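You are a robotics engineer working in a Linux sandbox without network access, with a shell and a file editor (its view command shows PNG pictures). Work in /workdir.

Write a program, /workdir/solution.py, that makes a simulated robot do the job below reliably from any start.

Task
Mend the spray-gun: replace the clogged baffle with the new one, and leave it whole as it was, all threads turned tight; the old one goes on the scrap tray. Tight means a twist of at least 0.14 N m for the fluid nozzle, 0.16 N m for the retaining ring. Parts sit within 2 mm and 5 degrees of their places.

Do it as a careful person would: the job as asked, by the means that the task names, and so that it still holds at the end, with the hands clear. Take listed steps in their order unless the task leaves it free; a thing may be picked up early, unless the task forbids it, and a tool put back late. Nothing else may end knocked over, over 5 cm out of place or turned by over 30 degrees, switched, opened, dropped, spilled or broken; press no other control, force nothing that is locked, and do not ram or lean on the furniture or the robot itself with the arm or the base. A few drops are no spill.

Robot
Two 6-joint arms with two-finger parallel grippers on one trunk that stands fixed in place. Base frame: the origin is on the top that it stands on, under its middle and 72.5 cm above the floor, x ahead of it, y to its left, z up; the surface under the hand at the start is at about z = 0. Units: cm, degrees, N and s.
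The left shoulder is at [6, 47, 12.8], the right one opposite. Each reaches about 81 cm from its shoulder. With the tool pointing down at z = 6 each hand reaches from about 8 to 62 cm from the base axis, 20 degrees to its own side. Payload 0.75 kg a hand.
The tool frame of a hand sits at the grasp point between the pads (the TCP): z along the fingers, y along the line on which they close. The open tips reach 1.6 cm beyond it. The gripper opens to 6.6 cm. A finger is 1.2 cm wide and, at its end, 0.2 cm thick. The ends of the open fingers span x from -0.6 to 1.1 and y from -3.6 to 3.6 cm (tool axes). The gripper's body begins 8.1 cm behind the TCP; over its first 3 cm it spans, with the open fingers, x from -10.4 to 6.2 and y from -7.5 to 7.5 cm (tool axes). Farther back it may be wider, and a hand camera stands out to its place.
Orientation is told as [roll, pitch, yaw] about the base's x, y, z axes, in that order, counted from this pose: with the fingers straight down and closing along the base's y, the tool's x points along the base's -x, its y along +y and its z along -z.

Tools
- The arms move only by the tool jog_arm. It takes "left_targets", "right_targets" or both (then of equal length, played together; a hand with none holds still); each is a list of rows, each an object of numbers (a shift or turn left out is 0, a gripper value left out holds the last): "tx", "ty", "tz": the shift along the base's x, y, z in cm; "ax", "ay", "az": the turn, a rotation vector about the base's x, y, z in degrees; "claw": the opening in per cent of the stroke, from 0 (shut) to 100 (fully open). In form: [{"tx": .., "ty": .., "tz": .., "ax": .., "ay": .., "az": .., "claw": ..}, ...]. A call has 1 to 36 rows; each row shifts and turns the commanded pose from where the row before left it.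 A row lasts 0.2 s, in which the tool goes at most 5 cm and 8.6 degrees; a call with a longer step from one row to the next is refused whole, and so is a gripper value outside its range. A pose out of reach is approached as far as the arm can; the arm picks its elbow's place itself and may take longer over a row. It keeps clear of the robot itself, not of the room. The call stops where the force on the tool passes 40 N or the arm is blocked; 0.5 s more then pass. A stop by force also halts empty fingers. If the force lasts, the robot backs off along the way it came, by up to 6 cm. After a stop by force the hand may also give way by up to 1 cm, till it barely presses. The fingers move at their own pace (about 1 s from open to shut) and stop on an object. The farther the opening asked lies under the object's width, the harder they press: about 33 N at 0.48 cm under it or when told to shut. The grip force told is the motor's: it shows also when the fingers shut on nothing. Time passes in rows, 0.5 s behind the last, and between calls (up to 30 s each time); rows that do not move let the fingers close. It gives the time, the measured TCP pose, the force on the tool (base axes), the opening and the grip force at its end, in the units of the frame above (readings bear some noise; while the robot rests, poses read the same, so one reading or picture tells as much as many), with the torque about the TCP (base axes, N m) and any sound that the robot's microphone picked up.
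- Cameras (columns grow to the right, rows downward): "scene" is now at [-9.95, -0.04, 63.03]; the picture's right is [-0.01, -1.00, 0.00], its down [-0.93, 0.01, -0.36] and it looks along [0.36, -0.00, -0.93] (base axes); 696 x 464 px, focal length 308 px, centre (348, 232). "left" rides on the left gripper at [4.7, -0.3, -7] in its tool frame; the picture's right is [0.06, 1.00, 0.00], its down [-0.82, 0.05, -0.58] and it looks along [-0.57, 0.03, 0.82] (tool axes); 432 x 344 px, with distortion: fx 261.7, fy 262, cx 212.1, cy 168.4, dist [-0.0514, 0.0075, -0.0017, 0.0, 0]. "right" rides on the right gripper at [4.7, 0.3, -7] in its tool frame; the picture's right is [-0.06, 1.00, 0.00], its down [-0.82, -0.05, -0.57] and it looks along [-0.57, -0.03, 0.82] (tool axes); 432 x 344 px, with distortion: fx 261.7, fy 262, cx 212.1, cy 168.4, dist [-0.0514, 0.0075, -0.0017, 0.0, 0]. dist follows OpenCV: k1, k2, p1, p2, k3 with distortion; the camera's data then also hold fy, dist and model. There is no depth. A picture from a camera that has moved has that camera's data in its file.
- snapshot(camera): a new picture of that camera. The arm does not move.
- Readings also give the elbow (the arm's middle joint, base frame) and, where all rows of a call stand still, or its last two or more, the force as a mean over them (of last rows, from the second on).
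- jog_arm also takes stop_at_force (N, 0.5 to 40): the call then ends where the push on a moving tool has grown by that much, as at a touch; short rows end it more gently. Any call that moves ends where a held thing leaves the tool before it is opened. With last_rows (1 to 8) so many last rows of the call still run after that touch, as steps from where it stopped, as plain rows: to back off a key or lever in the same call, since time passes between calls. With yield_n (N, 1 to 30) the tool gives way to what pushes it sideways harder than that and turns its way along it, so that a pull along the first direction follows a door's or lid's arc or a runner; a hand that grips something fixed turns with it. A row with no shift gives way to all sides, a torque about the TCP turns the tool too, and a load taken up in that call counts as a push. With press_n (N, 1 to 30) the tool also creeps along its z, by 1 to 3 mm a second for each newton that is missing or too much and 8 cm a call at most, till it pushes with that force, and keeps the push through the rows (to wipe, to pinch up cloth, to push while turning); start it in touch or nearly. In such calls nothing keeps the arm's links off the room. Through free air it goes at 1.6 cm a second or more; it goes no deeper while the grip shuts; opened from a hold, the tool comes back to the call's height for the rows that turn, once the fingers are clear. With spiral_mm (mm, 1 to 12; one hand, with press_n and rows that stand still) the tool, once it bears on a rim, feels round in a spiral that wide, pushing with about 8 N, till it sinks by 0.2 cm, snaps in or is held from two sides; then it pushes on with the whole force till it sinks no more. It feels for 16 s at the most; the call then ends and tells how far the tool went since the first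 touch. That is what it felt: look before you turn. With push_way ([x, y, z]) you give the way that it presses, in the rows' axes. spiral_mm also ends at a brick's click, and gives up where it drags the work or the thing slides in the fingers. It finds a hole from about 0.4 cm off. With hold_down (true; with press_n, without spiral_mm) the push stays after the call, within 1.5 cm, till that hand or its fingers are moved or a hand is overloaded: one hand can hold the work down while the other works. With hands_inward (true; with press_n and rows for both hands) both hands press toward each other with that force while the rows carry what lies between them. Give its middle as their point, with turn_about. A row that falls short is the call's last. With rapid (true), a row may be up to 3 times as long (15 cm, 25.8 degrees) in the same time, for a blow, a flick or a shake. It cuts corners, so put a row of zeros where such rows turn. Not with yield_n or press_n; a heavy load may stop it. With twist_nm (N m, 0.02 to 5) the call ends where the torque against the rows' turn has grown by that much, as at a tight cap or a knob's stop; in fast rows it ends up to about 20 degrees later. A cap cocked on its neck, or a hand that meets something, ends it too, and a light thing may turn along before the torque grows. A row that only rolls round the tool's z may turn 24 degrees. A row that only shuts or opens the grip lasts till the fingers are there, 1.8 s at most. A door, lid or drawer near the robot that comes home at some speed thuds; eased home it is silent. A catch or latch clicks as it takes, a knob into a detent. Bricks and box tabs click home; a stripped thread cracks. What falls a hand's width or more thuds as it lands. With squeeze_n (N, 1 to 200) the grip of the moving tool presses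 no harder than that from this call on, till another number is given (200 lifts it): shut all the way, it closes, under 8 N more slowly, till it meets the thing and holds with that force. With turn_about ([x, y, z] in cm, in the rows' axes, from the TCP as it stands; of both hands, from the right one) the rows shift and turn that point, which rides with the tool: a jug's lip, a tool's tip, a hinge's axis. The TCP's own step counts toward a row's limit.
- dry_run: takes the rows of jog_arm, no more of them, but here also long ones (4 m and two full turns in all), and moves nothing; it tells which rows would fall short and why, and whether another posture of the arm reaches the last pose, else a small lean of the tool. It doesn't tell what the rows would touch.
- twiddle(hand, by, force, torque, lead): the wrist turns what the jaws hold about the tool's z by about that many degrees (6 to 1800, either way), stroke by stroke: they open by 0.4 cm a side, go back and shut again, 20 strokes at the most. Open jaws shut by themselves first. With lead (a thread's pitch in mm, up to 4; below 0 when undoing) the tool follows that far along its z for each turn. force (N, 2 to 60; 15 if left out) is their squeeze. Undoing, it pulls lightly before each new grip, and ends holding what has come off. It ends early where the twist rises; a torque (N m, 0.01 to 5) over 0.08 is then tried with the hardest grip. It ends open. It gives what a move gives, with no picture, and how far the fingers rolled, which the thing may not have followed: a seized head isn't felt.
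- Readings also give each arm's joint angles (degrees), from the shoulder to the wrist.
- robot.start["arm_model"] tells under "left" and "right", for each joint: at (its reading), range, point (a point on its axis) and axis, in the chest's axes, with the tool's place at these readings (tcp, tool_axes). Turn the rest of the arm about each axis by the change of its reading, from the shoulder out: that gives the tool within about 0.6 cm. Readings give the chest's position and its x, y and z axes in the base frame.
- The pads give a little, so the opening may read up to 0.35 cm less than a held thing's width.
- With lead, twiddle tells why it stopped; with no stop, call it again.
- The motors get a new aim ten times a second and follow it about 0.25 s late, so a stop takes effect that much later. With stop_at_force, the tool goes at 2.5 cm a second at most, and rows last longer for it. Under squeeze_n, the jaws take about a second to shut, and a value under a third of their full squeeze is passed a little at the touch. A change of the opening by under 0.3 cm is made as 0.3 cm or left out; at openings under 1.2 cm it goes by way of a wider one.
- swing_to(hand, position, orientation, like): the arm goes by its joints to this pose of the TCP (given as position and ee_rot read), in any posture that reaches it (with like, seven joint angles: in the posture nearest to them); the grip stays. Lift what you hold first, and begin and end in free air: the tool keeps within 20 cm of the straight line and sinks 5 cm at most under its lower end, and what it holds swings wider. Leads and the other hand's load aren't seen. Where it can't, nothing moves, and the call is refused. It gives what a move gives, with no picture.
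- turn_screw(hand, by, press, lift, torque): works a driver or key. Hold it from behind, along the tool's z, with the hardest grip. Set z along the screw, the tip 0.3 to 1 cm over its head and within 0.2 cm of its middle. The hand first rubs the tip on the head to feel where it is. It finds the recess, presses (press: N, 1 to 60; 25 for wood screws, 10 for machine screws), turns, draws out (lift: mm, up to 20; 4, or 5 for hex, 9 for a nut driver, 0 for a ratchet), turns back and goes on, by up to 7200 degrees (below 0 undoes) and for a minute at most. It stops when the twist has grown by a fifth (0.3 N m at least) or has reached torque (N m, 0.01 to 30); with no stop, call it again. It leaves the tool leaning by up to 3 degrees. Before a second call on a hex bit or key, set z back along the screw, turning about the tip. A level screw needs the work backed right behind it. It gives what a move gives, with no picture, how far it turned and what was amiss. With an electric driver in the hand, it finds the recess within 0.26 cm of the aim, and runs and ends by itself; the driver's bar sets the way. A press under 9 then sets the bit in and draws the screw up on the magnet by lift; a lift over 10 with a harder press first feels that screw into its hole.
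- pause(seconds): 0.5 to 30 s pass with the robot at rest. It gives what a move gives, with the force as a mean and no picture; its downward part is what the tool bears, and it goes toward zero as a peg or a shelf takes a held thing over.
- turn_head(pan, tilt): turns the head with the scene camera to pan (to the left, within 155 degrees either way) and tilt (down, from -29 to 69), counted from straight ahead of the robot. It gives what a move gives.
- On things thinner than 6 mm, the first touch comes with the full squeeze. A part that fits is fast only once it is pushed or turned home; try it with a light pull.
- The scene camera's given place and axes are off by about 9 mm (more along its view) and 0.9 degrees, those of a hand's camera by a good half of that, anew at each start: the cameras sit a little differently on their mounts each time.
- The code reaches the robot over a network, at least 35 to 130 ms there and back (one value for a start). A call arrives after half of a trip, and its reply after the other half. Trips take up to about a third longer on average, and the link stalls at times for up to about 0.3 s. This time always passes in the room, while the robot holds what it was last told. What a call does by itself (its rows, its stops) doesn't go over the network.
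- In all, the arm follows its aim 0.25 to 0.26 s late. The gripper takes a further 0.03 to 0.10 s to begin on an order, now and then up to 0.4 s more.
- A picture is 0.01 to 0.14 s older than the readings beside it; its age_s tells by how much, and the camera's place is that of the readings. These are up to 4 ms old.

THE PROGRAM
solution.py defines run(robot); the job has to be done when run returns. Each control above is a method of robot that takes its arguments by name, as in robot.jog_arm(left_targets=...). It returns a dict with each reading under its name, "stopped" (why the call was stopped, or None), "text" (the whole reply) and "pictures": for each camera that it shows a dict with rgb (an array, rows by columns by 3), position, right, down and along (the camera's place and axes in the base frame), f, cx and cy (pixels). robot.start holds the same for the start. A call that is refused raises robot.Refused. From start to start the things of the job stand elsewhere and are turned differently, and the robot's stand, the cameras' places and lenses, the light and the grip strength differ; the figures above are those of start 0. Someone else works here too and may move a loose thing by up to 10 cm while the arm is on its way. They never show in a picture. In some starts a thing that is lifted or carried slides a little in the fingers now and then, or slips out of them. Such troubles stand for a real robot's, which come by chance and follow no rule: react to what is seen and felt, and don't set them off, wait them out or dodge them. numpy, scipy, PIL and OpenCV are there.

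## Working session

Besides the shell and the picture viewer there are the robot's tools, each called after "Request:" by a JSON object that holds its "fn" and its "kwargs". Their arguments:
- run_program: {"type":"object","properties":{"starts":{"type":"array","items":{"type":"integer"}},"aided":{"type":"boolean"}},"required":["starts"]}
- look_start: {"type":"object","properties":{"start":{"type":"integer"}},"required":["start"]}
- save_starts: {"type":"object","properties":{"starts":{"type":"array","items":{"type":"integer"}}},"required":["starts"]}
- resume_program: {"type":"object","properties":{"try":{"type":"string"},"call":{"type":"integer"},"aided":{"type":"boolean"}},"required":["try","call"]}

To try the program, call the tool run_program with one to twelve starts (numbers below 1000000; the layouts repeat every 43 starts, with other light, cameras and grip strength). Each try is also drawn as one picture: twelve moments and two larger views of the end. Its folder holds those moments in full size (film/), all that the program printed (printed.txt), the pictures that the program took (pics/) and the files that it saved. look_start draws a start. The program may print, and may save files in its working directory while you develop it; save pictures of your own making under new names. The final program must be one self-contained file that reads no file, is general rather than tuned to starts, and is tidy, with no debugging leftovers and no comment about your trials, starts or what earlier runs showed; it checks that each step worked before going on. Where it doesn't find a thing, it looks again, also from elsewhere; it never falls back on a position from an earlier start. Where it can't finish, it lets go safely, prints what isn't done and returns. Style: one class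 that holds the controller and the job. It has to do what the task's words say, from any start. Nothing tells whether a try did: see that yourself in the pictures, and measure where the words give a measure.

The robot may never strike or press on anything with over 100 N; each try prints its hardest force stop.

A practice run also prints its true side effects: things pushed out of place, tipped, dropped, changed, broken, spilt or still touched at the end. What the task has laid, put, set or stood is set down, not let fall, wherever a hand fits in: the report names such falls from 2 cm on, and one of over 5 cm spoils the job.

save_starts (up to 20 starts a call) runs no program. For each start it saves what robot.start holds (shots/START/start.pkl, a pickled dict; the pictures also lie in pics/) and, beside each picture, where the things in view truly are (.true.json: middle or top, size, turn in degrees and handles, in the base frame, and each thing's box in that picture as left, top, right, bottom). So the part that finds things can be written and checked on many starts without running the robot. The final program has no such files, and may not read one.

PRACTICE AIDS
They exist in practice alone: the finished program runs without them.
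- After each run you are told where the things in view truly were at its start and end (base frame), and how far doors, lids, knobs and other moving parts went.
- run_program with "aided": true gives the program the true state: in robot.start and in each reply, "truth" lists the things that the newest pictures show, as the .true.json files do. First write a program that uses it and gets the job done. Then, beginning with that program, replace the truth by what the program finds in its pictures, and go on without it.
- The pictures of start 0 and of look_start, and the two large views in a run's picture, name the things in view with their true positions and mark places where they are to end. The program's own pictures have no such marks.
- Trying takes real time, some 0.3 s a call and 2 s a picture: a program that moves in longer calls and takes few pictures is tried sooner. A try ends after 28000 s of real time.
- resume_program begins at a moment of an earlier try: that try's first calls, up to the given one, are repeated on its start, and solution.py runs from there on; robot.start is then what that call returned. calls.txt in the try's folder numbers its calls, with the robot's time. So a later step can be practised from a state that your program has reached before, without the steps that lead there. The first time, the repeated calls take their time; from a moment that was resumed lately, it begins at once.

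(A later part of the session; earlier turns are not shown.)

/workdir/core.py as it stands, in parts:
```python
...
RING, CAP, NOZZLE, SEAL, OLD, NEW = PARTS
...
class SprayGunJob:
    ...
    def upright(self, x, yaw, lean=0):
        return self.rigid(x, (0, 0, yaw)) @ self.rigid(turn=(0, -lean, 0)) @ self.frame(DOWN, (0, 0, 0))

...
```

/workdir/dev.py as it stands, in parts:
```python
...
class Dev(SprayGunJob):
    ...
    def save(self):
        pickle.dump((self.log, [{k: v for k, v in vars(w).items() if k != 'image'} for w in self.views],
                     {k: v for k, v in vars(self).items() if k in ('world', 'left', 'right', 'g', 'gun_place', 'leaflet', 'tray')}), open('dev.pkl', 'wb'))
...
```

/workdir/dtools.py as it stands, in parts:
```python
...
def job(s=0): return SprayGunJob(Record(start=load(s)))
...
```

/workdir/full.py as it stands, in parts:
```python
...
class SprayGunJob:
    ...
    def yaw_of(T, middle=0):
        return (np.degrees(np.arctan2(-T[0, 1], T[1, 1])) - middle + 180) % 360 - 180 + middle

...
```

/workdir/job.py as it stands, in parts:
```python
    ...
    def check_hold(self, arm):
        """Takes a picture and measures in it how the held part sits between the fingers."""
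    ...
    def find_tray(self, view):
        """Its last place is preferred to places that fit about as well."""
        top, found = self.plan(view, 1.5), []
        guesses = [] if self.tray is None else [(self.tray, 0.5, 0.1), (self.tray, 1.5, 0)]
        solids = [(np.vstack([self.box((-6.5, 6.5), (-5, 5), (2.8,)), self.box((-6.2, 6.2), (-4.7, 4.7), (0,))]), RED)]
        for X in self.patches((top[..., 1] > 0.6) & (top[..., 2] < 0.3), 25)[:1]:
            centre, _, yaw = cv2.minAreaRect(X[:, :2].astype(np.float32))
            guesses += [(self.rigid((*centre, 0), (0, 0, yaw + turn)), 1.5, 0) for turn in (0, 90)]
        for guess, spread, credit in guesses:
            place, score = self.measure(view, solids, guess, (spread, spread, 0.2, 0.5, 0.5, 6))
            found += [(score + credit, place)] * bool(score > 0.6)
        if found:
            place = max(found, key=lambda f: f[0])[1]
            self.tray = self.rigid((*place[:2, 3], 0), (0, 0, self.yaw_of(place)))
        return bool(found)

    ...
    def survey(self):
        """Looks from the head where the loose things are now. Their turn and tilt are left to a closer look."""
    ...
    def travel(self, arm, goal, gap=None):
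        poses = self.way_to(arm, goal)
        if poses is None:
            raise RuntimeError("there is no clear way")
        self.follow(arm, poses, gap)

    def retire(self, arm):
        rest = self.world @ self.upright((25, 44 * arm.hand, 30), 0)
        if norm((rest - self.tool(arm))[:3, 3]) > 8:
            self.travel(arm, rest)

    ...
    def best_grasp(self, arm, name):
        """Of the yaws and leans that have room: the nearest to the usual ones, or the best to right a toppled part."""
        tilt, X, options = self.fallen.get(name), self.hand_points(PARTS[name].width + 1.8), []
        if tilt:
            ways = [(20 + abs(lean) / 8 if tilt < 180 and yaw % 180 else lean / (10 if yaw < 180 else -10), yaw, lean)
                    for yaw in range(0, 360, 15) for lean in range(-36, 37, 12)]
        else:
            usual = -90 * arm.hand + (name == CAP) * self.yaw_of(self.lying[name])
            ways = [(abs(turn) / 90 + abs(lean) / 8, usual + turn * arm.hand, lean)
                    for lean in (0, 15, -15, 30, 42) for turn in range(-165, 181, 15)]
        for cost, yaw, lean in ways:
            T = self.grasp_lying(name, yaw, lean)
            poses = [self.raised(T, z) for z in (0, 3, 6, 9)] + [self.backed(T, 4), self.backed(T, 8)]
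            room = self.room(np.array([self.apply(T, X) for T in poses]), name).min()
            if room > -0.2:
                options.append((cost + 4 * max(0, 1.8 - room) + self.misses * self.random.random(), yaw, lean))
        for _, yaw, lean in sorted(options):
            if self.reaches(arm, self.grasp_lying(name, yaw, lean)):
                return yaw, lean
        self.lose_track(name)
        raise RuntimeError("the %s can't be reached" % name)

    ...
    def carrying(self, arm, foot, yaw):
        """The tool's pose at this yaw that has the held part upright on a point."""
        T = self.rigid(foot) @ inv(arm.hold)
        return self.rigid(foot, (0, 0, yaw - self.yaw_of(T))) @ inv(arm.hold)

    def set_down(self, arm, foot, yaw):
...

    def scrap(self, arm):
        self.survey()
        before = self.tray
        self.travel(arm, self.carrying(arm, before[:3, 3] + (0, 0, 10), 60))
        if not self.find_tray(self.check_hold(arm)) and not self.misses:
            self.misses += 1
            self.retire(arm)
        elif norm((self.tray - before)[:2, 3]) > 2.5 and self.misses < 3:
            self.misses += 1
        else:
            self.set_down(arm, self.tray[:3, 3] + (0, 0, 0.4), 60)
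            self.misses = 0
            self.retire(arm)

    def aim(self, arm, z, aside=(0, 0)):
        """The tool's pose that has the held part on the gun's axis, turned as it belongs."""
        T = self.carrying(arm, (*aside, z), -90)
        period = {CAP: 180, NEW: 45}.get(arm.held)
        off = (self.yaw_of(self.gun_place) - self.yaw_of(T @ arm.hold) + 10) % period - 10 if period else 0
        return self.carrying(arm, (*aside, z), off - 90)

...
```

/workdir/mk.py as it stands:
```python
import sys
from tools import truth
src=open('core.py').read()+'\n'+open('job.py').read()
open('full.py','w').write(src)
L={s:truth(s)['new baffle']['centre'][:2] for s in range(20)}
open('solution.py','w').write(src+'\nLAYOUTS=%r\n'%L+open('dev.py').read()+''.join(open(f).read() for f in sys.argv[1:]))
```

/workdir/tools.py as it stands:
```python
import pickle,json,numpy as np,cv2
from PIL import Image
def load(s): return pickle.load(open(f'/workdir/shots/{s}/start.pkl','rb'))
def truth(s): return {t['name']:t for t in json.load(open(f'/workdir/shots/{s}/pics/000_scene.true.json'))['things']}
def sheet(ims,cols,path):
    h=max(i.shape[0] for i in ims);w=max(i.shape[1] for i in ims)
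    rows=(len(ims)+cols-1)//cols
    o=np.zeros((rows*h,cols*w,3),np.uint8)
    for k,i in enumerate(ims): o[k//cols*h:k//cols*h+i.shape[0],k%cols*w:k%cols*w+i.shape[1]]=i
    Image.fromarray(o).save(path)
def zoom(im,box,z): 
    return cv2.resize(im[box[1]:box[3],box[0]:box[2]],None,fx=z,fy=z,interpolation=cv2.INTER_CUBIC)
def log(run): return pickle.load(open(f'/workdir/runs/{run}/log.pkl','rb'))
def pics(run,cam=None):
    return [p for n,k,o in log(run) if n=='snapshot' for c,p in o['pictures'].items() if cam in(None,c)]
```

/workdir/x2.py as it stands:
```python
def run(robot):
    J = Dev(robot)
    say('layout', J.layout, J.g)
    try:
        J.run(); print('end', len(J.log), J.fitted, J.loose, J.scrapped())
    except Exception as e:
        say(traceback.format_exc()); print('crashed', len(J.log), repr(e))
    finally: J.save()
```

```bash
cd /workdir; for r in 020_start24 026_start180 020_start25; do echo == $r; grep -n -B14 -A6 "MOVED scrap" runs/$r/log.txt | cut -c1-250; done
```

```text
== 020_start24
173- 253  399.1  > scrap
174- 253  399.1    > survey
175- 254  399.1      find_tray True [0.67, 0.67, 0.49]
176- 254  399.1      locate 42 scene new baffle [0.88] (array([ 4.65, 28.13, -0.01]), 21, 0) true [ 4.2 27.8] 0.00 yaw 4.0 tilt 0
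177- 254  399.1      locate 42 scene retaining ring [0.93] (array([-9.75, 12.46, -0.19]), 14, 0) true [-9.9 12.2] 0.00 yaw 104.0 tilt 0
178- 254  399.1      locate 42 scene seal ring [0.86] (array([-1.68, 19.32, -0.07]), -6, 0) true [-1.9 19.1] 0.00 yaw -90.0 tilt 0
179- 255  404.4    travel [  6.51 -24.99  11.86] -> None p [  6.59 -25.    12.44] zax [6.01 9.59] yaw 59.8 F [-0.9, 0.3, 2.8] Tz 0.0 gap 3.19 32.9
180- 256  404.4    hold 43 clogged baffle [0.83, 0.84] in hand [ 0.16 -0.01  1.86] ax [-10.15  -0.05] gap 3.19 est [  6.71 -24.83  10.58] yaw -19.3 true [  6.8 -25.1] 10.50 yaw -106.0 tilt 1
181- 256  404.4    find_tray True [0.91, 0.91, 0.39]
182- 256  404.4    > set_down [  6.63 -24.55   0.4 ] 60
183- 257  404.4      hold 44 clogged baffle [0.87, 0.87] in hand [ 0.15 -0.01  1.88] ax [-9.73  0.26] gap 3.19 est [  6.72 -24.82  10.56] yaw -17.4 true [  6.8 -25.1] 10.40 yaw -106.0 tilt 1
184- 259  410.1      hold 45 clogged baffle [0.87, 0.87] in hand [ 0.15 -0.02  1.89] ax [-9.74  0.53] gap 3.19 est [  6.56 -24.4    2.98] yaw -15.1 true [  6.6 -24.7] 3.00 yaw -106.0 tilt 0
185- 260  412.0      sink_to [  6.53 -24.7    3.19] -> None p [  6.46 -24.68   3.07] zax [4.55 8.61] yaw 60.4 F [-0.6, 0.2, 2.5] Tz 0.03 gap 3.19 33.4
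186- 266  416.9      lower [  6.53 -24.7    0.79] -> True p [  6.66 -24.56   2.25] zax [4.74 9.17] yaw 60.0 F [1.0, -0.8, 11.1] Tz 0.0 gap 3.19 33.4
187: 268  419.1      !! MOVED scrap tray [24.1, -20.4, 1.4] [24.8, -20.8, 1.4] 0
188- 268  419.1      let_go  -> None p [  6.67 -24.54   2.26] zax [4.96 9.16] yaw 60.0 F [-1.0, -1.9, 0.5] Tz -0.01 gap 4.79 0.1
189- 270  420.9      locate 46 right clogged baffle [0.65, 0.64] (array([  7.18, -24.83,   0.3 ]), -12, 0) true [  7.4 -25. ] 0.40 yaw -105.0 tilt 0
190- 271  424.8    travel [  6.85 -48.11  30.  ] -> None p [  6.74 -47.88  30.14] zax [-0.05 -0.16] yaw -0.5 F [-3.8, 0.6, -4.8] Tz -0.01 gap 4.79 0.1
191- 271  424.8  > survey
192- 272  424.8    find_tray True [0.75, 0.75, 0.41]
193- 272  424.8    locate 47 scene new baffle [0.85] (array([ 4.66, 28.12, -0.01]), 21, 0) true [ 4.2 27.8] 0.00 yaw 4.0 tilt 0
== 026_start180
208-    self.check_hold(arm)
209-    ~~~~~~~~~~~~~~~^^^^^
210-  File "solution.py", line 1408, in check_hold
211-    self.scores = []; r = super().check_hold(arm); P = self.tool(arm) @ arm.hold
212-                          ~~~~~~~~~~~~~~~~~~^^^^^
213-  File "solution.py", line 557, in check_hold
214-    self.check_grip(arm)
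215-    ~~~~~~~~~~~~~~~^^^^^
216-  File "solution.py", line 574, in check_grip
217-    raise RuntimeError("the %s isn't between the fingers" % arm.held)
218-RuntimeError: the clogged baffle isn't between the fingers
219-
220- 258  419.3  > recover
221- 258  419.3  > recover
222: 260  421.7    !! MOVED scrap tray [15.3, -22.5, 1.4] [14.0, -21.4, 1.4] 0
223- 260  421.7    let_go  -> None p [  3.24 -31.87   5.68] zax [ 9.43 16.79] yaw 60.5 F [-0.1, -0.2, 1.3] Tz 0.01 gap 4.81 0.0
224- 261  423.5    !! MOVED clogged baffle [12.4, -21.6, 2.1] [12.6, -22.2, 2.1] 90
225- 262  427.0  travel [ 12.93 -54.6   30.  ] -> None p [ 12.88 -54.26  29.81] zax [-0.67 -0.44] yaw 0.0 F [-2.7, 0.0, -4.3] Tz 0.04 gap 4.84 0.1
226- 262  427.0  > survey
227- 263  427.0    find_tray True [0.92, 0.92, 0.43]
228- 263  427.0    locate 46 scene new baffle [0.9, 0.88] (array([-9.09,  3.7 , -0.01]), 0, 0) true [-8.9  3.7] 0.00 yaw 98.0 tilt 0
== 020_start25
171- 240  380.7      hold 41 clogged baffle [0.89, 0.89] in hand [ 0.06 -0.02  1.98] ax [-17.78   0.37] gap 3.19 est [ 0.05 -0.18 19.63] yaw -0.7 true [ 0.  -0.5] 19.70 yaw -89.0 tilt 1
172- 240  380.7  > scrap
173- 240  380.7    > survey
174- 241  380.7      find_tray True [0.7, 0.7, 0.38]
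175- 241  380.7      locate 42 scene air cap [0.65] (array([-14.14,   7.04,  -0.14]), -5, 0) true [-14.    7.2] 0.00 yaw -90.0 tilt 0
176- 241  380.7      locate 42 scene seal ring [0.81] (array([ 8.37, 15.09, -0.09]), -6, 0) true [ 8.2 14.9] 0.00 yaw -90.0 tilt 0
177- 242  386.1    travel [ -4.9  -27.77  11.9 ] -> None p [ -4.9  -27.66  12.74] zax [ 8.96 16.7 ] yaw 60.2 F [-0.1, 1.0, 3.1] Tz -0.02 gap 3.19 32.7
178- 243  386.1    hold 43 clogged baffle [0.84, 0.84] in hand [ 0.06 -0.02  1.98] ax [-17.72   0.23] gap 3.19 est [ -4.6  -27.14  10.85] yaw -20.9 true [ -4.6 -27.5] 10.90 yaw -109.0 tilt 2
179- 243  386.1    find_tray True [0.89, 0.89, 0.47]
180- 243  386.1    > set_down [ -4.56 -27.14   0.4 ] 60
181- 244  386.1      hold 44 clogged baffle [0.83, 0.83] in hand [ 0.05 -0.03  1.99] ax [-17.69   0.25] gap 3.19 est [ -4.59 -27.14  10.85] yaw -20.9 true [ -4.6 -27.5] 10.80 yaw -109.0 tilt 2
182- 246  391.5      hold 45 clogged baffle [0.83, 0.83] in hand [ 0.06 -0.03  1.98] ax [-17.86   0.38] gap 3.19 est [ -4.76 -27.13   3.15] yaw -20.3 true [ -4.7 -27.5] 3.20 yaw -109.0 tilt 1
183- 247  393.6      sink_to [ -4.85 -27.62   3.2 ] -> None p [ -4.71 -27.57   3.12] zax [ 8.72 15.73] yaw 60.0 F [0.5, -0.2, 3.2] Tz -0.03 gap 3.19 32.6
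184- 253  398.4      lower [ -4.85 -27.62   0.8 ] -> True p [ -4.9  -27.52   2.29] zax [ 8.44 16.1 ] yaw 60.4 F [-3.6, -1.7, 12.4] Tz -0.02 gap 3.19 32.7
185: 255  400.5      !! MOVED scrap tray [17.7, -18.0, 1.4] [18.3, -18.4, 1.4] 0
186- 255  400.5      let_go  -> None p [ -4.9  -27.45   2.32] zax [ 8.48 16.18] yaw 60.4 F [-1.3, -1.2, 1.2] Tz -0.03 gap 4.8 0.1
187- 257  402.3      locate 46 right clogged baffle [0.73] (array([ -4.04, -27.57,   0.15]), -22, 0) true [ -4.  -27.7] 0.40 yaw -108.0 tilt 0
188- 258  406.1    travel [  1.39 -53.5   30.  ] -> None p [  1.38 -53.26  29.82] zax [-0.48 -0.13] yaw -0.3 F [-3.1, 0.9, -6.2] Tz -0.01 gap 4.8 0.0
189- 258  406.1  > survey
190- 259  406.1    find_tray True [0.71, 0.71, 0.39]
191- 259  406.1    locate 47 scene new baffle [0.74] (array([ 10.57, -12.58,  -0.  ]), 22, 0) true [ 10.5 -12.4] 0.00 yaw -141.0 tilt 0
```

```bash
cd /workdir; cat > t37.py <<'E'
from dtools import *
L=pickle.load(open('tmp/trayviews.pkl','rb'))
J=job(0)
print([round(J.yaw_of(st['tray'])%180) for _,_,_,st in L])
ims=[v['rgb'] for r,i,v,st in L if r in ('020_start20','021_start112','022_start134','026_start180','026_start179','023_start151')]
Image.fromarray(np.vstack([np.hstack(ims[:3]),np.hstack(ims[3:6])])).save('tmp/tv.png')
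E
python3 t37.py
```

```text
[61, 49, 97, 130, 41, 61, 58, 126, 150, 46, 160, 50, 98, 132, 42, 58, 125, 46, 161, 58, 42, 148, 120, 94, 66, 58, 34, 1, 62, 9, 141, 145, 140, 51, 95, 40, 143, 159, 62, 48, 97, 131, 42, 62, 58, 127, 150, 46, 161, 59, 151, 148, 120, 94, 59, 151, 148, 65, 58, 35, 2, 60, 9, 140, 145, 140, 58, 151, 148, 65, 58, 33, 2, 61, 9, 145, 139]
```

View /workdir/tmp/tv.png

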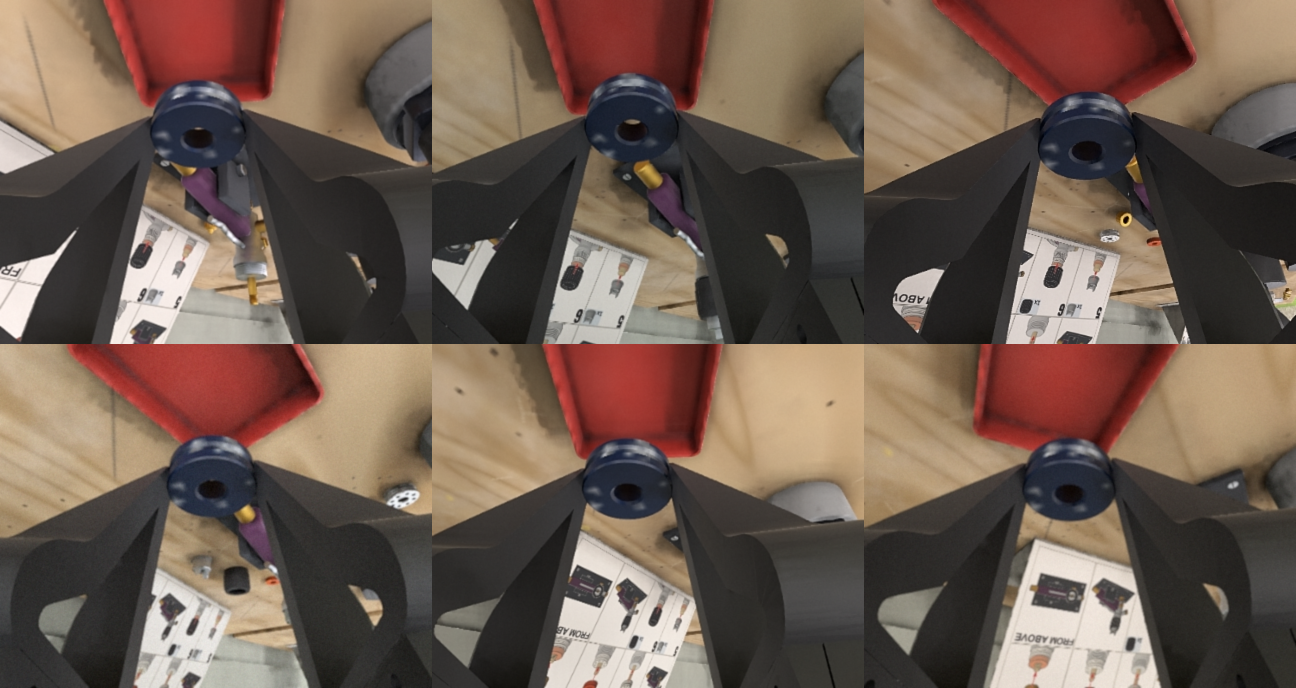

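```bash
cd /workdir; python3 - <<'E'
s=open('job.py').read()
s=s.replace("[(self.tray, 0.5, 0.1), (self.tray, 1.5, 0)]","[(self.tray, 0.5, 0.05), (self.tray, 1.5, 0)]")
old=s[s.find("    def scrap(self, arm):"):s.find("    def aim(self")]
new='''    def scrap(self, arm):
        """Looks at the tray from where the baffle doesn't hide its far end, and sets the baffle down in it."""
        self.survey()
        before = self.tray
        self.travel(arm, self.upright(before[:3, 3] + (2.5, 4.3, 18), 60))
        if not self.find_tray(self.check_hold(arm)) and not self.misses:
            self.misses += 1
            self.retire(arm)
        elif norm((self.tray - before)[:2, 3]) > 2.5 and self.misses < 3:
            self.misses += 1
        else:
            self.travel(arm, self.carrying(arm, self.tray[:3, 3] + (0, 0, 6), 60))
            self.set_down(arm, self.tray[:3, 3] + (0, 0, 0.4), 60)
            self.misses = 0
            self.retire(arm)

'''
s=s.replace(old,new)
old="""            ways = [(abs(turn) / 90 + abs(lean) / 8, usual + turn * arm.hand, lean)
"""
new="""            ways = [(abs(turn) / 90 + abs(lean) / 8 + 2 * (name == CAP and turn < 0), usual + turn * arm.hand, lean)
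"""
assert old in s
s=s.replace(old,new)
open('job.py','w').write(s)
c=open('core.py').read()
print(repr(c[-120:]), repr(s[:60]))
E
awk 'length>120' core.py job.py; python3 mk.py x2.py; python3 -c "import solution"
```

```text
' results.append((x, score, information))\n        return max(results, key=lambda r: r[1] - 0.003 * r[0] @ prior @ r[0])\n\n' '    def calibrate_mount(self, arm):\n        """Finds how the'
```

Request:
{"fn": "run_program", "kwargs": {"starts": [215,216,217,218,219,220,221,222,223,224,225,226], "aided": true}}

```text
start 215: the program ran to its end; ended at 870 s after 609 calls; force stops 0; side effects: none; picture: runs/028_start215/film.png
truly, at the start (base frame, cm): new baffle middle [7.1, 25.7, 0.6], turned 157.0 degrees; air cap middle [12.0, 9.0, 15.3], turned -90.0 degrees; retaining ring middle [12.0, 9.0, 12.7], turned -90.0 degrees; scrap tray middle [20.8, -19.5, 1.4], turned -122.0 degrees; leaflet middle [38.8, 17.1, 13.3], turned -84.0 degrees
truly, at the end (base frame, cm): air cap middle [12.0, 9.0, 15.3], turned -89.0 degrees; fluid nozzle middle [12.0, 9.0, 14.9], turned 123.0 degrees; retaining ring middle [12.0, 9.0, 12.7], turned 89.0 degrees; clogged baffle middle [20.5, -19.5, 1.0], turned -106.0 degrees; scrap tray middle [20.8, -19.5, 1.4], turned -122.0 degrees; leaflet middle [38.8, 17.1, 13.3], turned -84.0 degrees
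The fluid nozzle is tight: the wrist reads 0.31 N m.
The retaining ring is tight: the wrist reads 0.73 N m.
The gun is whole again, and the clogged baffle lies on the scrap tray.
end 609 ['new baffle', 'seal ring', 'fluid nozzle', 'air cap', 'retaining ring'] False True

start 216: the program ran to its end; ended at 935 s after 628 calls; force stops 0; side effects: none; picture: runs/028_start216/film.png
truly, at the start (base frame, cm): new baffle middle [21.4, -4.4, 0.6], turned -42.0 degrees; air cap middle [12.0, 4.0, 15.3], turned -90.0 degrees; retaining ring middle [12.0, 4.0, 12.7], turned -90.0 degrees; scrap tray middle [4.2, -21.0, 1.4], turned -138.0 degrees
truly, at the end (base frame, cm): air cap middle [12.0, 4.0, 15.3], turned -90.0 degrees; fluid nozzle middle [12.0, 4.0, 14.9], turned 123.0 degrees; retaining ring middle [12.0, 4.0, 12.7], turned 89.0 degrees; clogged baffle middle [4.1, -21.3, 1.0], turned -109.0 degrees; scrap tray middle [4.2, -21.0, 1.4], turned -138.0 degrees
The fluid nozzle is tight: the wrist reads 0.32 N m.
The retaining ring is tight: the wrist reads 0.69 N m.
The gun is whole again, and the clogged baffle lies on the scrap tray.
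end 628 ['new baffle', 'seal ring', 'fluid nozzle', 'air cap', 'retaining ring'] False True

start 217: the program ran to its end; ended at 912 s after 626 calls; force stops 0; side effects: none; picture: runs/028_start217/film.png
truly, at the start (base frame, cm): new baffle middle [3.4, 28.2, 0.6], turned -171.0 degrees; air cap middle [12.0, 9.0, 15.3], turned -90.0 degrees; retaining ring middle [12.0, 9.0, 12.7], turned -90.0 degrees; scrap tray middle [4.9, -14.2, 1.4], turned 151.0 degrees
truly, at the end (base frame, cm): air cap middle [12.0, 9.1, 15.3], turned -90.0 degrees; fluid nozzle middle [12.0, 9.0, 14.8], turned 123.0 degrees; retaining ring middle [12.0, 9.0, 12.7], turned 105.0 degrees; clogged baffle middle [4.7, -14.5, 1.0], turned -109.0 degrees; scrap tray middle [4.9, -14.2, 1.4], turned 151.0 degrees
The fluid nozzle is tight: the wrist reads 0.38 N m.
The retaining ring is tight: the wrist reads 0.66 N m.
The gun is whole again, and the clogged baffle lies on the scrap tray.
end 626 ['new baffle', 'seal ring', 'fluid nozzle', 'air cap', 'retaining ring'] False True

start 218: the program ran to its end; ended at 915 s after 665 calls; force stops 0; side effects: none; picture: runs/028_start218/film.png
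truly, at the start (base frame, cm): new baffle middle [18.0, 19.1, 0.6], turned -115.0 degrees; air cap middle [12.0, 9.0, 15.3], turned -90.0 degrees; retaining ring middle [12.0, 9.0, 12.7], turned -90.0 degrees; scrap tray middle [13.4, -15.5, 1.4], turned -32.0 degrees; leaflet middle [43.2, 5.2, 13.3], turned -83.0 degrees
truly, at the end (base frame, cm): air cap middle [12.0, 9.0, 15.3], turned -90.0 degrees; fluid nozzle middle [12.0, 9.0, 14.8], turned 123.0 degrees; retaining ring middle [12.0, 9.0, 12.7], turned 90.0 degrees; clogged baffle middle [12.9, -15.4, 1.0], turned -107.0 degrees; scrap tray middle [13.4, -15.5, 1.4], turned -32.0 degrees
The fluid nozzle is tight: the wrist reads 0.37 N m.
The retaining ring is tight: the wrist reads 0.72 N m.
The gun is whole again, and the clogged baffle lies on the scrap tray.
end 665 ['new baffle', 'seal ring', 'fluid nozzle', 'air cap', 'retaining ring'] False True

start 219: the program ran to its end; ended at 880 s after 625 calls; force stops 0; side effects: none; picture: runs/028_start219/film.png
truly, at the start (base frame, cm): new baffle middle [15.2, 19.6, 0.6], turned 141.0 degrees; air cap middle [22.0, 9.0, 15.3], turned -90.0 degrees; retaining ring middle [22.0, 9.0, 12.7], turned -90.0 degrees; scrap tray middle [23.3, -20.7, 1.4], turned -59.0 degrees; leaflet middle [51.1, -2.6, 13.3], turned -102.0 degrees
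truly, at the end (base frame, cm): air cap middle [22.0, 9.0, 15.3], turned -90.0 degrees; fluid nozzle middle [22.0, 9.0, 14.9], turned 123.0 degrees; retaining ring middle [22.0, 9.0, 12.7], turned 90.0 degrees; clogged baffle middle [23.4, -20.6, 1.0], turned -109.0 degrees; scrap tray middle [23.3, -20.8, 1.4], turned -59.0 degrees
The fluid nozzle is tight: the wrist reads 0.32 N m.
The retaining ring is tight: the wrist reads 0.65 N m.
The gun is whole again, and the clogged baffle lies on the scrap tray.
end 625 ['new baffle', 'seal ring', 'fluid nozzle', 'air cap', 'retaining ring'] False True

start 220: the program ran to its end; ended at 936 s after 640 calls; force stops 0; side effects: none; picture: runs/028_start220/film.png
truly, at the start (base frame, cm): new baffle middle [25.4, 15.9, 0.6], turned -89.0 degrees; air cap middle [12.0, 9.0, 15.3], turned -90.0 degrees; fluid nozzle middle [12.0, 9.0, 14.8], turned -90.0 degrees; retaining ring middle [12.0, 9.0, 12.7], turned -90.0 degrees; scrap tray middle [9.7, -19.0, 1.4], turned 95.0 degrees; leaflet middle [43.5, 10.2, 13.3], turned -76.0 degrees
truly, at the end (base frame, cm): air cap middle [12.0, 9.0, 15.3], turned -90.0 degrees; fluid nozzle middle [12.0, 9.0, 14.9], turned 108.0 degrees; retaining ring middle [12.0, 9.0, 12.7], turned 89.0 degrees; clogged baffle middle [9.6, -19.5, 1.0], turned -108.0 degrees; scrap tray middle [9.7, -18.9, 1.4], turned 95.0 degrees; leaflet middle [43.5, 10.2, 13.3], turned -76.0 degrees
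The fluid nozzle is tight: the wrist reads 0.34 N m.
The retaining ring is tight: the wrist reads 0.71 N m.
The gun is whole again, and the clogged baffle lies on the scrap tray.
end 640 ['new baffle', 'seal ring', 'fluid nozzle', 'air cap', 'retaining ring'] False True

start 221: the program ran to its end; ended at 948 s after 663 calls; force stops 0; side effects: none; picture: runs/028_start221/film.png
truly, at the start (base frame, cm): new baffle middle [26.8, 19.7, 0.6], turned 67.0 degrees; air cap middle [27.0, 4.0, 15.3], turned -90.0 degrees; fluid nozzle middle [27.0, 4.0, 14.8], turned -90.0 degrees; retaining ring middle [27.0, 4.0, 12.7], turned -90.0 degrees; scrap tray middle [14.2, -15.5, 1.4], turned 65.0 degrees; leaflet middle [48.7, -8.3, 13.3], turned -83.0 degrees
truly, at the end (base frame, cm): air cap middle [27.0, 4.0, 15.3], turned -91.0 degrees; fluid nozzle middle [27.0, 4.0, 14.9], turned 124.0 degrees; retaining ring middle [27.0, 4.0, 12.7], turned 90.0 degrees; clogged baffle middle [13.9, -15.7, 1.0], turned -107.0 degrees; scrap tray middle [14.2, -15.5, 1.4], turned 65.0 degrees
The fluid nozzle is tight: the wrist reads 0.32 N m.
The retaining ring is tight: the wrist reads 0.61 N m.
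The gun is whole again, and the clogged baffle lies on the scrap tray.
end 663 ['new baffle', 'seal ring', 'fluid nozzle', 'air cap', 'retaining ring'] False True

start 222: the program ran to its end; ended at 947 s after 635 calls; force stops 0; side effects: none; picture: runs/028_start222/film.png
truly, at the start (base frame, cm): new baffle middle [15.5, 31.8, 0.6], turned 57.0 degrees; air cap middle [12.0, 9.0, 15.3], turned -90.0 degrees; retaining ring middle [12.0, 9.0, 12.7], turned -90.0 degrees; scrap tray middle [7.0, -25.6, 1.4], turned 58.0 degrees; leaflet middle [35.6, 8.9, 13.3], turned -91.0 degrees
truly, at the end (base frame, cm): air cap middle [12.0, 9.0, 15.3], turned -90.0 degrees; fluid nozzle middle [12.0, 9.0, 14.8], turned 108.0 degrees; retaining ring middle [12.0, 9.0, 12.7], turned 89.0 degrees; clogged baffle middle [7.0, -26.0, 1.0], turned -107.0 degrees; scrap tray middle [7.0, -25.6, 1.4], turned 58.0 degrees; leaflet middle [35.6, 8.9, 13.3], turned -91.0 degrees
The fluid nozzle is tight: the wrist reads 0.34 N m.
The retaining ring is tight: the wrist reads 0.63 N m.
The gun is whole again, and the clogged baffle lies on the scrap tray.
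end 635 ['new baffle', 'seal ring', 'fluid nozzle', 'air cap', 'retaining ring'] False True

start 223: the program ran to its end; ended at 946 s after 679 calls; force stops 0; side effects: none; picture: runs/028_start223/film.png
truly, at the start (base frame, cm): new baffle middle [3.1, 12.7, 0.6], turned 98.0 degrees; air cap middle [12.0, 9.0, 15.3], turned -90.0 degrees; retaining ring middle [12.0, 9.0, 12.7], turned -90.0 degrees; scrap tray middle [15.3, -22.5, 1.4], turned 34.0 degrees; leaflet middle [33.9, 17.1, 13.3], turned -69.0 degrees
truly, at the end (base frame, cm): air cap middle [12.0, 9.0, 15.3], turned -89.0 degrees; fluid nozzle middle [12.0, 9.0, 14.8], turned 74.0 degrees; retaining ring middle [12.0, 9.0, 12.7], turned 88.0 degrees; clogged baffle middle [14.8, -22.7, 1.0], turned -109.0 degrees; scrap tray middle [15.3, -22.5, 1.4], turned 34.0 degrees; leaflet middle [33.9, 17.1, 13.3], turned -69.0 degrees
The fluid nozzle is tight: the wrist reads 0.37 N m.
The retaining ring is tight: the wrist reads 0.67 N m.
The gun is whole again, and the clogged baffle lies on the scrap tray.
end 679 ['new baffle', 'seal ring', 'fluid nozzle', 'air cap', 'retaining ring'] False True

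start 224: the program ran to its end; ended at 891 s after 627 calls; force stops 0; side effects: none; picture: runs/028_start224/film.png
truly, at the start (base frame, cm): new baffle middle [28.3, 25.6, 0.6], turned 179.0 degrees; air cap middle [12.0, 9.0, 15.3], turned -90.0 degrees; retaining ring middle [12.0, 9.0, 12.7], turned -90.0 degrees; scrap tray middle [23.3, -19.9, 1.4], turned 1.0 degrees; leaflet middle [45.8, 3.6, 13.3], turned -94.0 degrees
truly, at the end (base frame, cm): air cap middle [12.0, 9.0, 15.3], turned -90.0 degrees; fluid nozzle middle [12.0, 9.0, 14.8], turned 108.0 degrees; retaining ring middle [12.0, 9.0, 12.7], turned 90.0 degrees; clogged baffle middle [22.2, -19.9, 1.0], turned -109.0 degrees; scrap tray middle [22.6, -19.6, 1.4], turned 1.0 degrees
The fluid nozzle is tight: the wrist reads 0.36 N m.
The retaining ring is tight: the wrist reads 0.84 N m.
The gun is whole again, and the clogged baffle lies on the scrap tray.
end 627 ['new baffle', 'seal ring', 'fluid nozzle', 'air cap', 'retaining ring'] False True

start 225: the program ran to its end; ended at 911 s after 664 calls; force stops 0; side effects: none; picture: runs/028_start225/film.png
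truly, at the start (base frame, cm): new baffle middle [10.1, 14.1, 0.6], turned 98.0 degrees; air cap middle [22.0, 9.0, 15.3], turned -90.0 degrees; retaining ring middle [22.0, 9.0, 12.7], turned -90.0 degrees; scrap tray middle [20.6, -18.1, 1.4], turned 61.0 degrees; leaflet middle [53.3, 11.2, 13.3], turned -83.0 degrees
truly, at the end (base frame, cm): air cap middle [22.0, 9.0, 15.3], turned -90.0 degrees; fluid nozzle middle [22.0, 9.0, 14.8], turned 122.0 degrees; retaining ring middle [22.0, 9.0, 12.7], turned 103.0 degrees; clogged baffle middle [20.3, -18.4, 1.0], turned -108.0 degrees; scrap tray middle [20.6, -18.1, 1.4], turned 61.0 degrees
The fluid nozzle is tight: the wrist reads 0.40 N m.
The retaining ring is tight: the wrist reads 0.71 N m.
The gun is whole again, and the clogged baffle lies on the scrap tray.
end 664 ['new baffle', 'seal ring', 'fluid nozzle', 'air cap', 'retaining ring'] False True

start 226: the program ran to its end; ended at 964 s after 687 calls; force stops 0; side effects: none; picture: runs/028_start226/film.png
truly, at the start (base frame, cm): new baffle middle [11.5, 12.3, 0.6], turned 74.0 degrees; air cap middle [22.0, 9.0, 15.3], turned -90.0 degrees; fluid nozzle middle [22.0, 9.0, 14.8], turned -90.0 degrees; retaining ring middle [22.0, 9.0, 12.7], turned -90.0 degrees; scrap tray middle [8.8, -14.1, 1.4], turned 9.0 degrees; leaflet middle [55.2, 11.8, 13.3], turned -89.0 degrees
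truly, at the end (base frame, cm): air cap middle [22.0, 9.0, 15.3], turned -90.0 degrees; fluid nozzle middle [22.0, 9.0, 14.8], turned 103.0 degrees; retaining ring middle [22.0, 9.0, 12.7], turned 90.0 degrees; clogged baffle middle [8.3, -14.2, 1.0], turned -108.0 degrees; scrap tray middle [8.8, -14.0, 1.4], turned 9.0 degrees
Trying again: the fluid nozzle isn't between the fingers.
The fluid nozzle is tight: the wrist reads 0.34 N m.
The retaining ring is tight: the wrist reads 0.56 N m.
The gun is whole again, and the clogged baffle lies on the scrap tray.
end 687 ['new baffle', 'seal ring', 'fluid nozzle', 'air cap', 'retaining ring'] False True
```

```bash
cd /workdir; for r in runs/028_*; do grep -A22 "> scrap" $r/log.txt | grep "find_tray" | head -2 | awk '{printf "%s | ", $0}' | cut -c1-200; echo; done; grep -n -B30 -A45 "ERROR" runs/028_start226/log.txt | grep -v "File\|\^\^\|self\.\|Traceback" | cut -c1-230
```

```text
 236  375.5      find_tray True [0.7, 0.72, 0.72, 0.64] |  238  380.9    find_tray True [0.84, 0.85, 0.85, 0.56] | 

 247  403.0      find_tray True [0.74, 0.74, 0.75, 0.4] |  249  408.3    find_tray True [0.87, 0.87, 0.87, 0.63] | 

 250  396.6      find_tray True [0.83, 0.83, 0.4, 0.83] |  252  401.6    find_tray True [0.86, 0.85, 0.66, 0.85] | 

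 254  390.5      find_tray True [0.88, 0.87, 0.42, 0.87] |  256  395.2    find_tray True [0.87, 0.87, 0.65, 0.87] | 

 249  384.5      find_tray True [0.84, 0.83, 0.43, 0.83] |  251  389.9    find_tray True [0.85, 0.85, 0.71, 0.85] | 

 247  398.3      find_tray True [0.84, 0.84, 0.41, 0.84] |  249  403.6    find_tray True [0.92, 0.92, 0.04, 0.05] | 

 259  408.1      find_tray True [0.92, 0.92, 0.92, 0.43] |  261  413.1    find_tray True [0.85, 0.85, 0.85, 0.59] | 

 248  407.2      find_tray True [0.91, 0.91, 0.9, 0.44] |  250  413.5    find_tray True [0.82, 0.82, 0.82, 0.53] | 

 242  385.8      find_tray True [0.9, 0.91, 0.9, 0.62] |  244  391.7    find_tray True [0.87, 0.87, 0.87, 0.65] | 

 240  382.1      find_tray True [0.92, 0.92, 0.65, 0.92] |  242  387.6    find_tray True [0.91, 0.91, 0.06, 0.03] | 

 255  384.2      find_tray True [0.89, 0.88, 0.88, 0.4] |  257  389.2    find_tray True [0.86, 0.86, 0.86, 0.57] | 

 251  393.0      find_tray True [0.83, 0.83, 0.83, 0.42] |  253  398.1    find_tray True [0.87, 0.87, 0.03, 0.04] | 

319- 444  646.5    turn -44.0 -52.0 0.1 -> None p [ 0.05 -0.11 15.86] zax [-0.26 -0.05] yaw -51.5 F [1.2, -3.1, 0.1] Tz 0.09 gap 1.94 33.0
320- 445  647.7    turn -52.0 -60.0 0.1 -> None p [ 0.06 -0.13 15.88] zax [-0.27 -0.08] yaw -59.8 F [2.5, -7.0, 0.7] Tz 0.06 gap 1.94 32.8
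321- 446  648.9    turn -60.0 -68.0 0.1 -> None p [ 0.05 -0.14 15.88] zax [-0.3  -0.11] yaw -67.5 F [3.0, -6.4, 1.2] Tz 0.05 gap 1.94 32.5
322- 447  650.0    turn -68.0 -76.0 0.1 -> None p [ 0.03 -0.14 15.87] zax [-0.29 -0.16] yaw -75.7 F [1.3, -3.0, -0.1] Tz 0.03 gap 1.94 32.8
323- 448  651.2    turn -76.0 -84.0 0.1 -> None p [ 0.02 -0.15 15.88] zax [-0.45 -0.01] yaw -83.4 F [-2.2, 6.5, 2.2] Tz 0.06 gap 1.94 32.6
324- 449  652.4    turn -84.0 -92.0 0.1 -> None p [-0.   -0.11 15.86] zax [-0.31  0.01] yaw -90.7 F [1.7, -4.5, -5.7] Tz 0.27 gap 1.94 32.6
325- 450  653.4    turn -92.0 -94.5 0.1 -> None p [-0.   -0.1  15.86] zax [-0.38  0.06] yaw -93.3 F [1.2, -3.1, -6.6] Tz 0.33 gap 1.96 33.1
326- 451  654.4    turn -94.5 -97.0 0.1 -> None p [-0.01 -0.08 15.86] zax [-0.25  0.16] yaw -95.1 F [3.5, -7.3, -2.1] Tz 0.37 gap 1.96 32.9
327- 453  656.4    turn -97.0 -99.5 0.1 -> None p [-0.01 -0.07 15.85] zax [-0.1   0.19] yaw -97.9 F [1.9, -3.4, -2.7] Tz 0.4 gap 1.96 32.7
328- 455  658.5    turn -99.5 -100.0 0.1 -> None p [-0.02 -0.06 15.86] zax [-0.19  0.16] yaw -98.7 F [3.0, -7.0, -0.9] Tz 0.34 gap 1.96 33.3
329- 457  659.5  placed fluid nozzle True 0 true [0. 0.] 13.80 yaw 108.0 tilt 0 | cap true [14.1 -0.7] 0.00 yaw -90.0 tilt 0
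330- 457  659.5  > screw_down
331- 459  661.4    let_go  -> None p [-0.17  0.03 15.95] zax [-0.63  0.5 ] yaw -99.1 F [-2.7, 5.0, -3.6] Tz -0.02 gap 3.56 0.1
332- 461  667.4    trim True 1 [ 0.    0.02  0.06 -0.2  -0.29  0.17]
333- 463  669.3    close_on fluid nozzle [ 0.   0.  13.8] -> None p [ 0.02  0.19 15.85] zax [ 0.37 -0.29] yaw 80.4 F [2.1, -4.3, 1.6] Tz 0.05 gap 1.96 33.6
334- 464  670.5    turn 80 72 0.1 -> None p [ 0.04  0.12 15.84] zax [-0.07 -0.12] yaw 73.5 F [-2.3, 4.5, 2.0] Tz 0.39 gap 2.04 33.0
335- 466  672.5    turn 72 69.5 0.1 -> None p [ 0.01  0.09 15.85] zax [-0.12 -0.14] yaw 71.1 F [-2.6, 3.4, 9.7] Tz 0.38 gap 2.04 33.1
336- 468  674.6    turn 69.5 67.0 0.1 -> None p [ 0.01  0.06 15.83] zax [ 0.02 -0.23] yaw 68.5 F [-0.7, 0.1, 12.3] Tz 0.35 gap 2.06 32.6
337- 470  676.6    turn 67.0 64.5 0.1 -> None p [ 0.01  0.06 15.83] zax [ 0.1  -0.19] yaw 66.1 F [-2.2, 4.7, 3.0] Tz 0.32 gap 2.06 33.3
338- 471  677.7    turn 64.5 62.0 0.1 -> None p [ 0.01  0.02 15.81] zax [-0.16 -0.02] yaw 63.2 F [-4.8, 6.1, 2.7] Tz 0.25 gap 2.08 33.7
339- 472  678.7    turn 62.0 59.5 0.1 -> None p [-0.01 -0.   15.8 ] zax [-0.09 -0.08] yaw 60.6 F [-1.2, -1.6, 10.6] Tz 0.25 gap 2.08 33.2
340- 473  679.7    turn 59.5 57.0 0.1 -> None p [-0.01 -0.02 15.79] zax [ 0.03 -0.08] yaw 57.8 F [-0.9, -0.5, 11.7] Tz 0.25 gap 2.08 32.8
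341- 474  680.7    turn 57.0 54.5 0.1 -> None p [-0.03 -0.04 15.78] zax [-0.04 -0.18] yaw 55.2 F [-1.9, 1.9, 10.0] Tz 0.19 gap 2.08 33.1
342- 475  681.9    turn 54.5 46.5 0.1 -> None p [-0.12 -0.1  15.76] zax [ 0.02 -0.2 ] yaw 46.5 F [-2.7, 3.9, 6.5] Tz -0.03 gap 2.0 33.0
343- 476  683.0    turn 46.5 38.5 0.1 -> None p [-0.19 -0.15 15.76] zax [-0.   -0.16] yaw 39.0 F [-6.1, 9.9, 4.1] Tz 0.19 gap 1.96 32.8
344- 477  684.2    turn 38.5 30.5 0.1 -> None p [-0.22 -0.16 15.74] zax [-0.04 -0.15] yaw 31.8 F [-3.6, 5.2, 3.6] Tz 0.32 gap 1.96 33.3
345- 478  685.2    turn 30.5 28.0 0.1 -> None p [-0.26 -0.18 15.72] zax [-0.04 -0.07] yaw 29.5 F [-4.0, 4.5, 7.9] Tz 0.3 gap 1.96 32.6
346- 479  686.2    turn 28.0 25.5 0.1 -> None p [-0.3  -0.19 15.73] zax [-0.16 -0.21] yaw 26.5 F [-2.5, 2.7, 13.5] Tz 0.31 gap 1.96 32.9
347- 480  687.2    turn 25.5 23.0 0.1 -> None p [-0.35 -0.2  15.72] zax [-0.24 -0.17] yaw 24.0 F [-5.2, 5.9, 11.4] Tz 0.24 gap 1.98 33.1
348- 481  688.2    turn 23.0 20.5 0.1 -> None p [-0.45 -0.21 15.7 ] zax [-0.17 -0.21] yaw 21.0 F [-1.9, -2.0, 14.0] Tz 0.1 gap 1.94 32.7
349: 482  689.5  !! ERROR the fluid nozzle isn't between the fingers
352-    try: r = super().next_step()
358-    try: r = getattr(SprayGunJob, name)(self, *a, **k)
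364-    try: r = getattr(SprayGunJob, name)(self, *a, **k)
370-    raise RuntimeError("the %s isn't between the fingers" % arm.held)
371-RuntimeError: the fluid nozzle isn't between the fingers
372-
373- 482  689.5  > recover
374- 484  691.4    let_go  -> None p [-0.81 -0.29 15.63] zax [-0.5  -0.14] yaw 12.5 F [1.9, -5.5, 1.8] Tz 0.03 gap 3.52 0.0
375- 485  693.4  > recover
376- 485  693.4  > screw_down
377- 486  696.6    travel [ 0.04  0.22 20.  ] 3.66 -> None p [ 0.22  0.18 20.47] zax [ 0.55 -0.18] yaw 80.0 F [2.0, -7.8, 2.6] Tz 0.04 gap 3.52 0.0
378- 489  699.3    sink_to [ 0.04  0.22 15.95] -> None p [-0.07  0.18 16.  ] zax [-0.39  0.  ] yaw 80.0 F [1.2, -2.0, 2.9] Tz 0.04 gap 3.52 0.1
379- 491  700.8    trim True 2 [-0.05  0.04 -0.09  0.16  0.05  0.06]
380- 493  702.6    close_on fluid nozzle [ 0.   0.  13.8] -> None p [-0.01  0.23 15.69] zax [-0.07  0.05] yaw 80.0 F [2.0, -3.6, 3.8] Tz 0.0 gap 1.96 33.1
381- 494  703.9    turn 80 72 0.1 -> None p [ 0.04  0.2  15.7 ] zax [ 0.03 -0.14] yaw 73.6 F [-3.4, 4.6, 0.4] Tz 0.42 gap 2.0 33.0
382- 496  705.9    turn 72 69.5 0.1 -> None p [ 0.05  0.2  15.71] zax [-0.03 -0.15] yaw 71.5 F [-2.0, 6.8, 1.8] Tz 0.4 gap 2.02 32.7
383- 498  707.0  placed fluid nozzle False -70 true [0. 0.] 13.80 yaw 103.0 tilt 0 | cap true [14.1 -0.7] 0.00 yaw -90.0 tilt 0
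384- 500  708.8  let_go  -> None p [ 0.05  0.19 15.7 ] zax [ 0.01 -0.09] yaw 70.9 F [0.0, 0.6, -0.3] Tz 0.04 gap 3.52 0.1
385- 501  710.8  > survey
386- 502  710.8    find_tray True [0.81, 0.81, 0.81, 0.42]
387- 502  710.8    locate 72 scene retaining ring [0.0] None true [11.8  7. ] 0.00 yaw 105.0 tilt 0
388- 502  710.8    locate 72 scene air cap [0.5, 0.49, 0.49] (array([14.  , -1.23, -0.27]), 1, 0) true [14.1 -0.7] 0.00 yaw -90.0 tilt 0
389- 502  710.8    locate 72 scene clogged baffle [0.67] (array([-13.74, -23.47,  -0.02]), -25, 0) true [-13.7 -23.2] 0.40 yaw -108.0 tilt 0
390- 502  710.8  > pick_up air cap
391- 502  710.8    best_grasp air cap -> (np.float64(-75.0352178749485), 0) p [ 0.05  0.22 21.31] zax [-0.08  0.12] yaw 70.7 F [-0.5, 1.2, -4.0] Tz -0.01 gap 3.52 0.0
392- 503  719.0    travel [14.16 -1.17 10.45] 4.86 -> None p [14.16 -1.11 10.46] zax [-0.61 -0.18] yaw -74.9 F [0.5, -1.5, 2.3] Tz -0.04 gap 4.82 0.1
393- 504  719.0    locate 73 left air cap [0.52, 0.43, 0.41] (array([14.07, -0.84, -0.28]), -1, 0) true [14.1 -0.7] 0.00 yaw -90.0 tilt 0
394- 506  721.4    locate 74 left air cap [0.58, 0.48, 0.47] (array([14.07, -0.87, -0.31]), -1, 0) true [14.1 -0.7] 0.00 yaw -90.0 tilt 0
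```

```bash
cd /workdir; cat > t38.py <<'E'
import pickle,glob
from types import SimpleNamespace
for r in sorted(glob.glob('runs/02[38]*')):
    try: log,views,st=pickle.load(open(r+'/dev.pkl','rb'))
    except Exception as e: print(r,e); continue
    out=[]
    for i,(n,k,o) in enumerate(log):
        if n=='pause': out.append('%d:%.2f>%.2f(%s)'%(i,log[i-1][2]['left_torque'][2],o['left_torque'][2],'N' if o['left_finger_gap']<3 else 'R'))
    print(r[5:],' '.join(out))
E
python3 t38.py
```

```text
023_start142 492:0.34>0.26(N) 494:0.39>0.25(N) 496:0.41>0.29(N) 498:0.45>0.34(N) 675:0.77>0.74(R)
023_start143 480:0.39>0.24(N) 482:0.45>0.31(N) 644:0.54>0.55(R)
023_start144 482:0.41>0.25(N) 484:0.42>0.35(N) 678:0.72>0.74(R)
023_start145 484:0.46>0.37(N) 648:0.49>0.44(R)
023_start146 450:0.44>0.27(N) 452:0.46>0.40(N) 668:0.79>0.75(R)
023_start147 503:0.39>0.27(N) 505:0.37>0.29(N) 507:0.41>0.34(N) 711:0.56>0.56(R)
023_start148 448:0.35>0.23(N) 450:0.42>0.27(N) 452:0.46>0.32(N) 638:0.73>0.72(R)
023_start149 436:0.43>0.27(N) 438:0.38>0.30(N) 440:0.49>0.36(N) 606:0.69>0.64(R)
023_start150 457:0.35>0.23(N) 459:0.42>0.26(N) 461:0.44>0.34(N) 631:0.76>0.74(R)
023_start151 463:0.40>0.30(N) 465:0.45>0.33(N) 639:0.64>0.64(R)
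023_start152 454:0.37>0.29(N) 456:0.42>0.34(N) 620:0.44>0.46(R)
023_start153 463:0.38>0.25(N) 465:0.46>0.33(N) 627:0.71>0.66(R)
028_start215 434:0.38>0.27(N) 436:0.41>0.31(N) 599:0.78>0.73(R)
028_start216 445:0.37>0.29(N) 447:0.46>0.32(N) 618:0.72>0.69(R)
028_start217 452:0.40>0.30(N) 454:0.41>0.30(N) 456:0.52>0.38(N) 616:0.66>0.66(R)
028_start218 477:0.41>0.25(N) 479:0.44>0.30(N) 481:0.49>0.37(N) 655:0.77>0.72(R)
028_start219 446:0.34>0.23(N) 448:0.35>0.23(N) 450:0.42>0.32(N) 615:0.63>0.65(R)
028_start220 458:0.40>0.34(N) 630:0.75>0.71(R)
028_start221 474:0.37>0.23(N) 476:0.45>0.32(N) 653:0.63>0.61(R)
028_start222 456:0.34>0.20(N) 458:0.37>0.26(N) 460:0.46>0.34(N) 625:0.68>0.63(R)
028_start223 451:0.35>0.21(N) 453:0.41>0.27(N) 455:0.45>0.28(N) 457:0.51>0.37(N) 669:0.67>0.67(R)
028_start224 449:0.34>0.29(N) 451:0.42>0.30(N) 453:0.45>0.36(N) 614:0.40>0.33(R) 617:0.82>0.84(R)
028_start225 451:0.40>0.27(N) 453:0.42>0.30(N) 455:0.51>0.40(N) 654:0.76>0.71(R)
028_start226 451:0.37>0.28(N) 453:0.40>0.29(N) 455:0.34>0.26(N) 464:0.39>0.27(N) 466:0.38>0.30(N) 468:0.35>0.29(N) 494:0.42>0.30(N) 496:0.40>0.34(N) 677:0.56>0.56(R)
```

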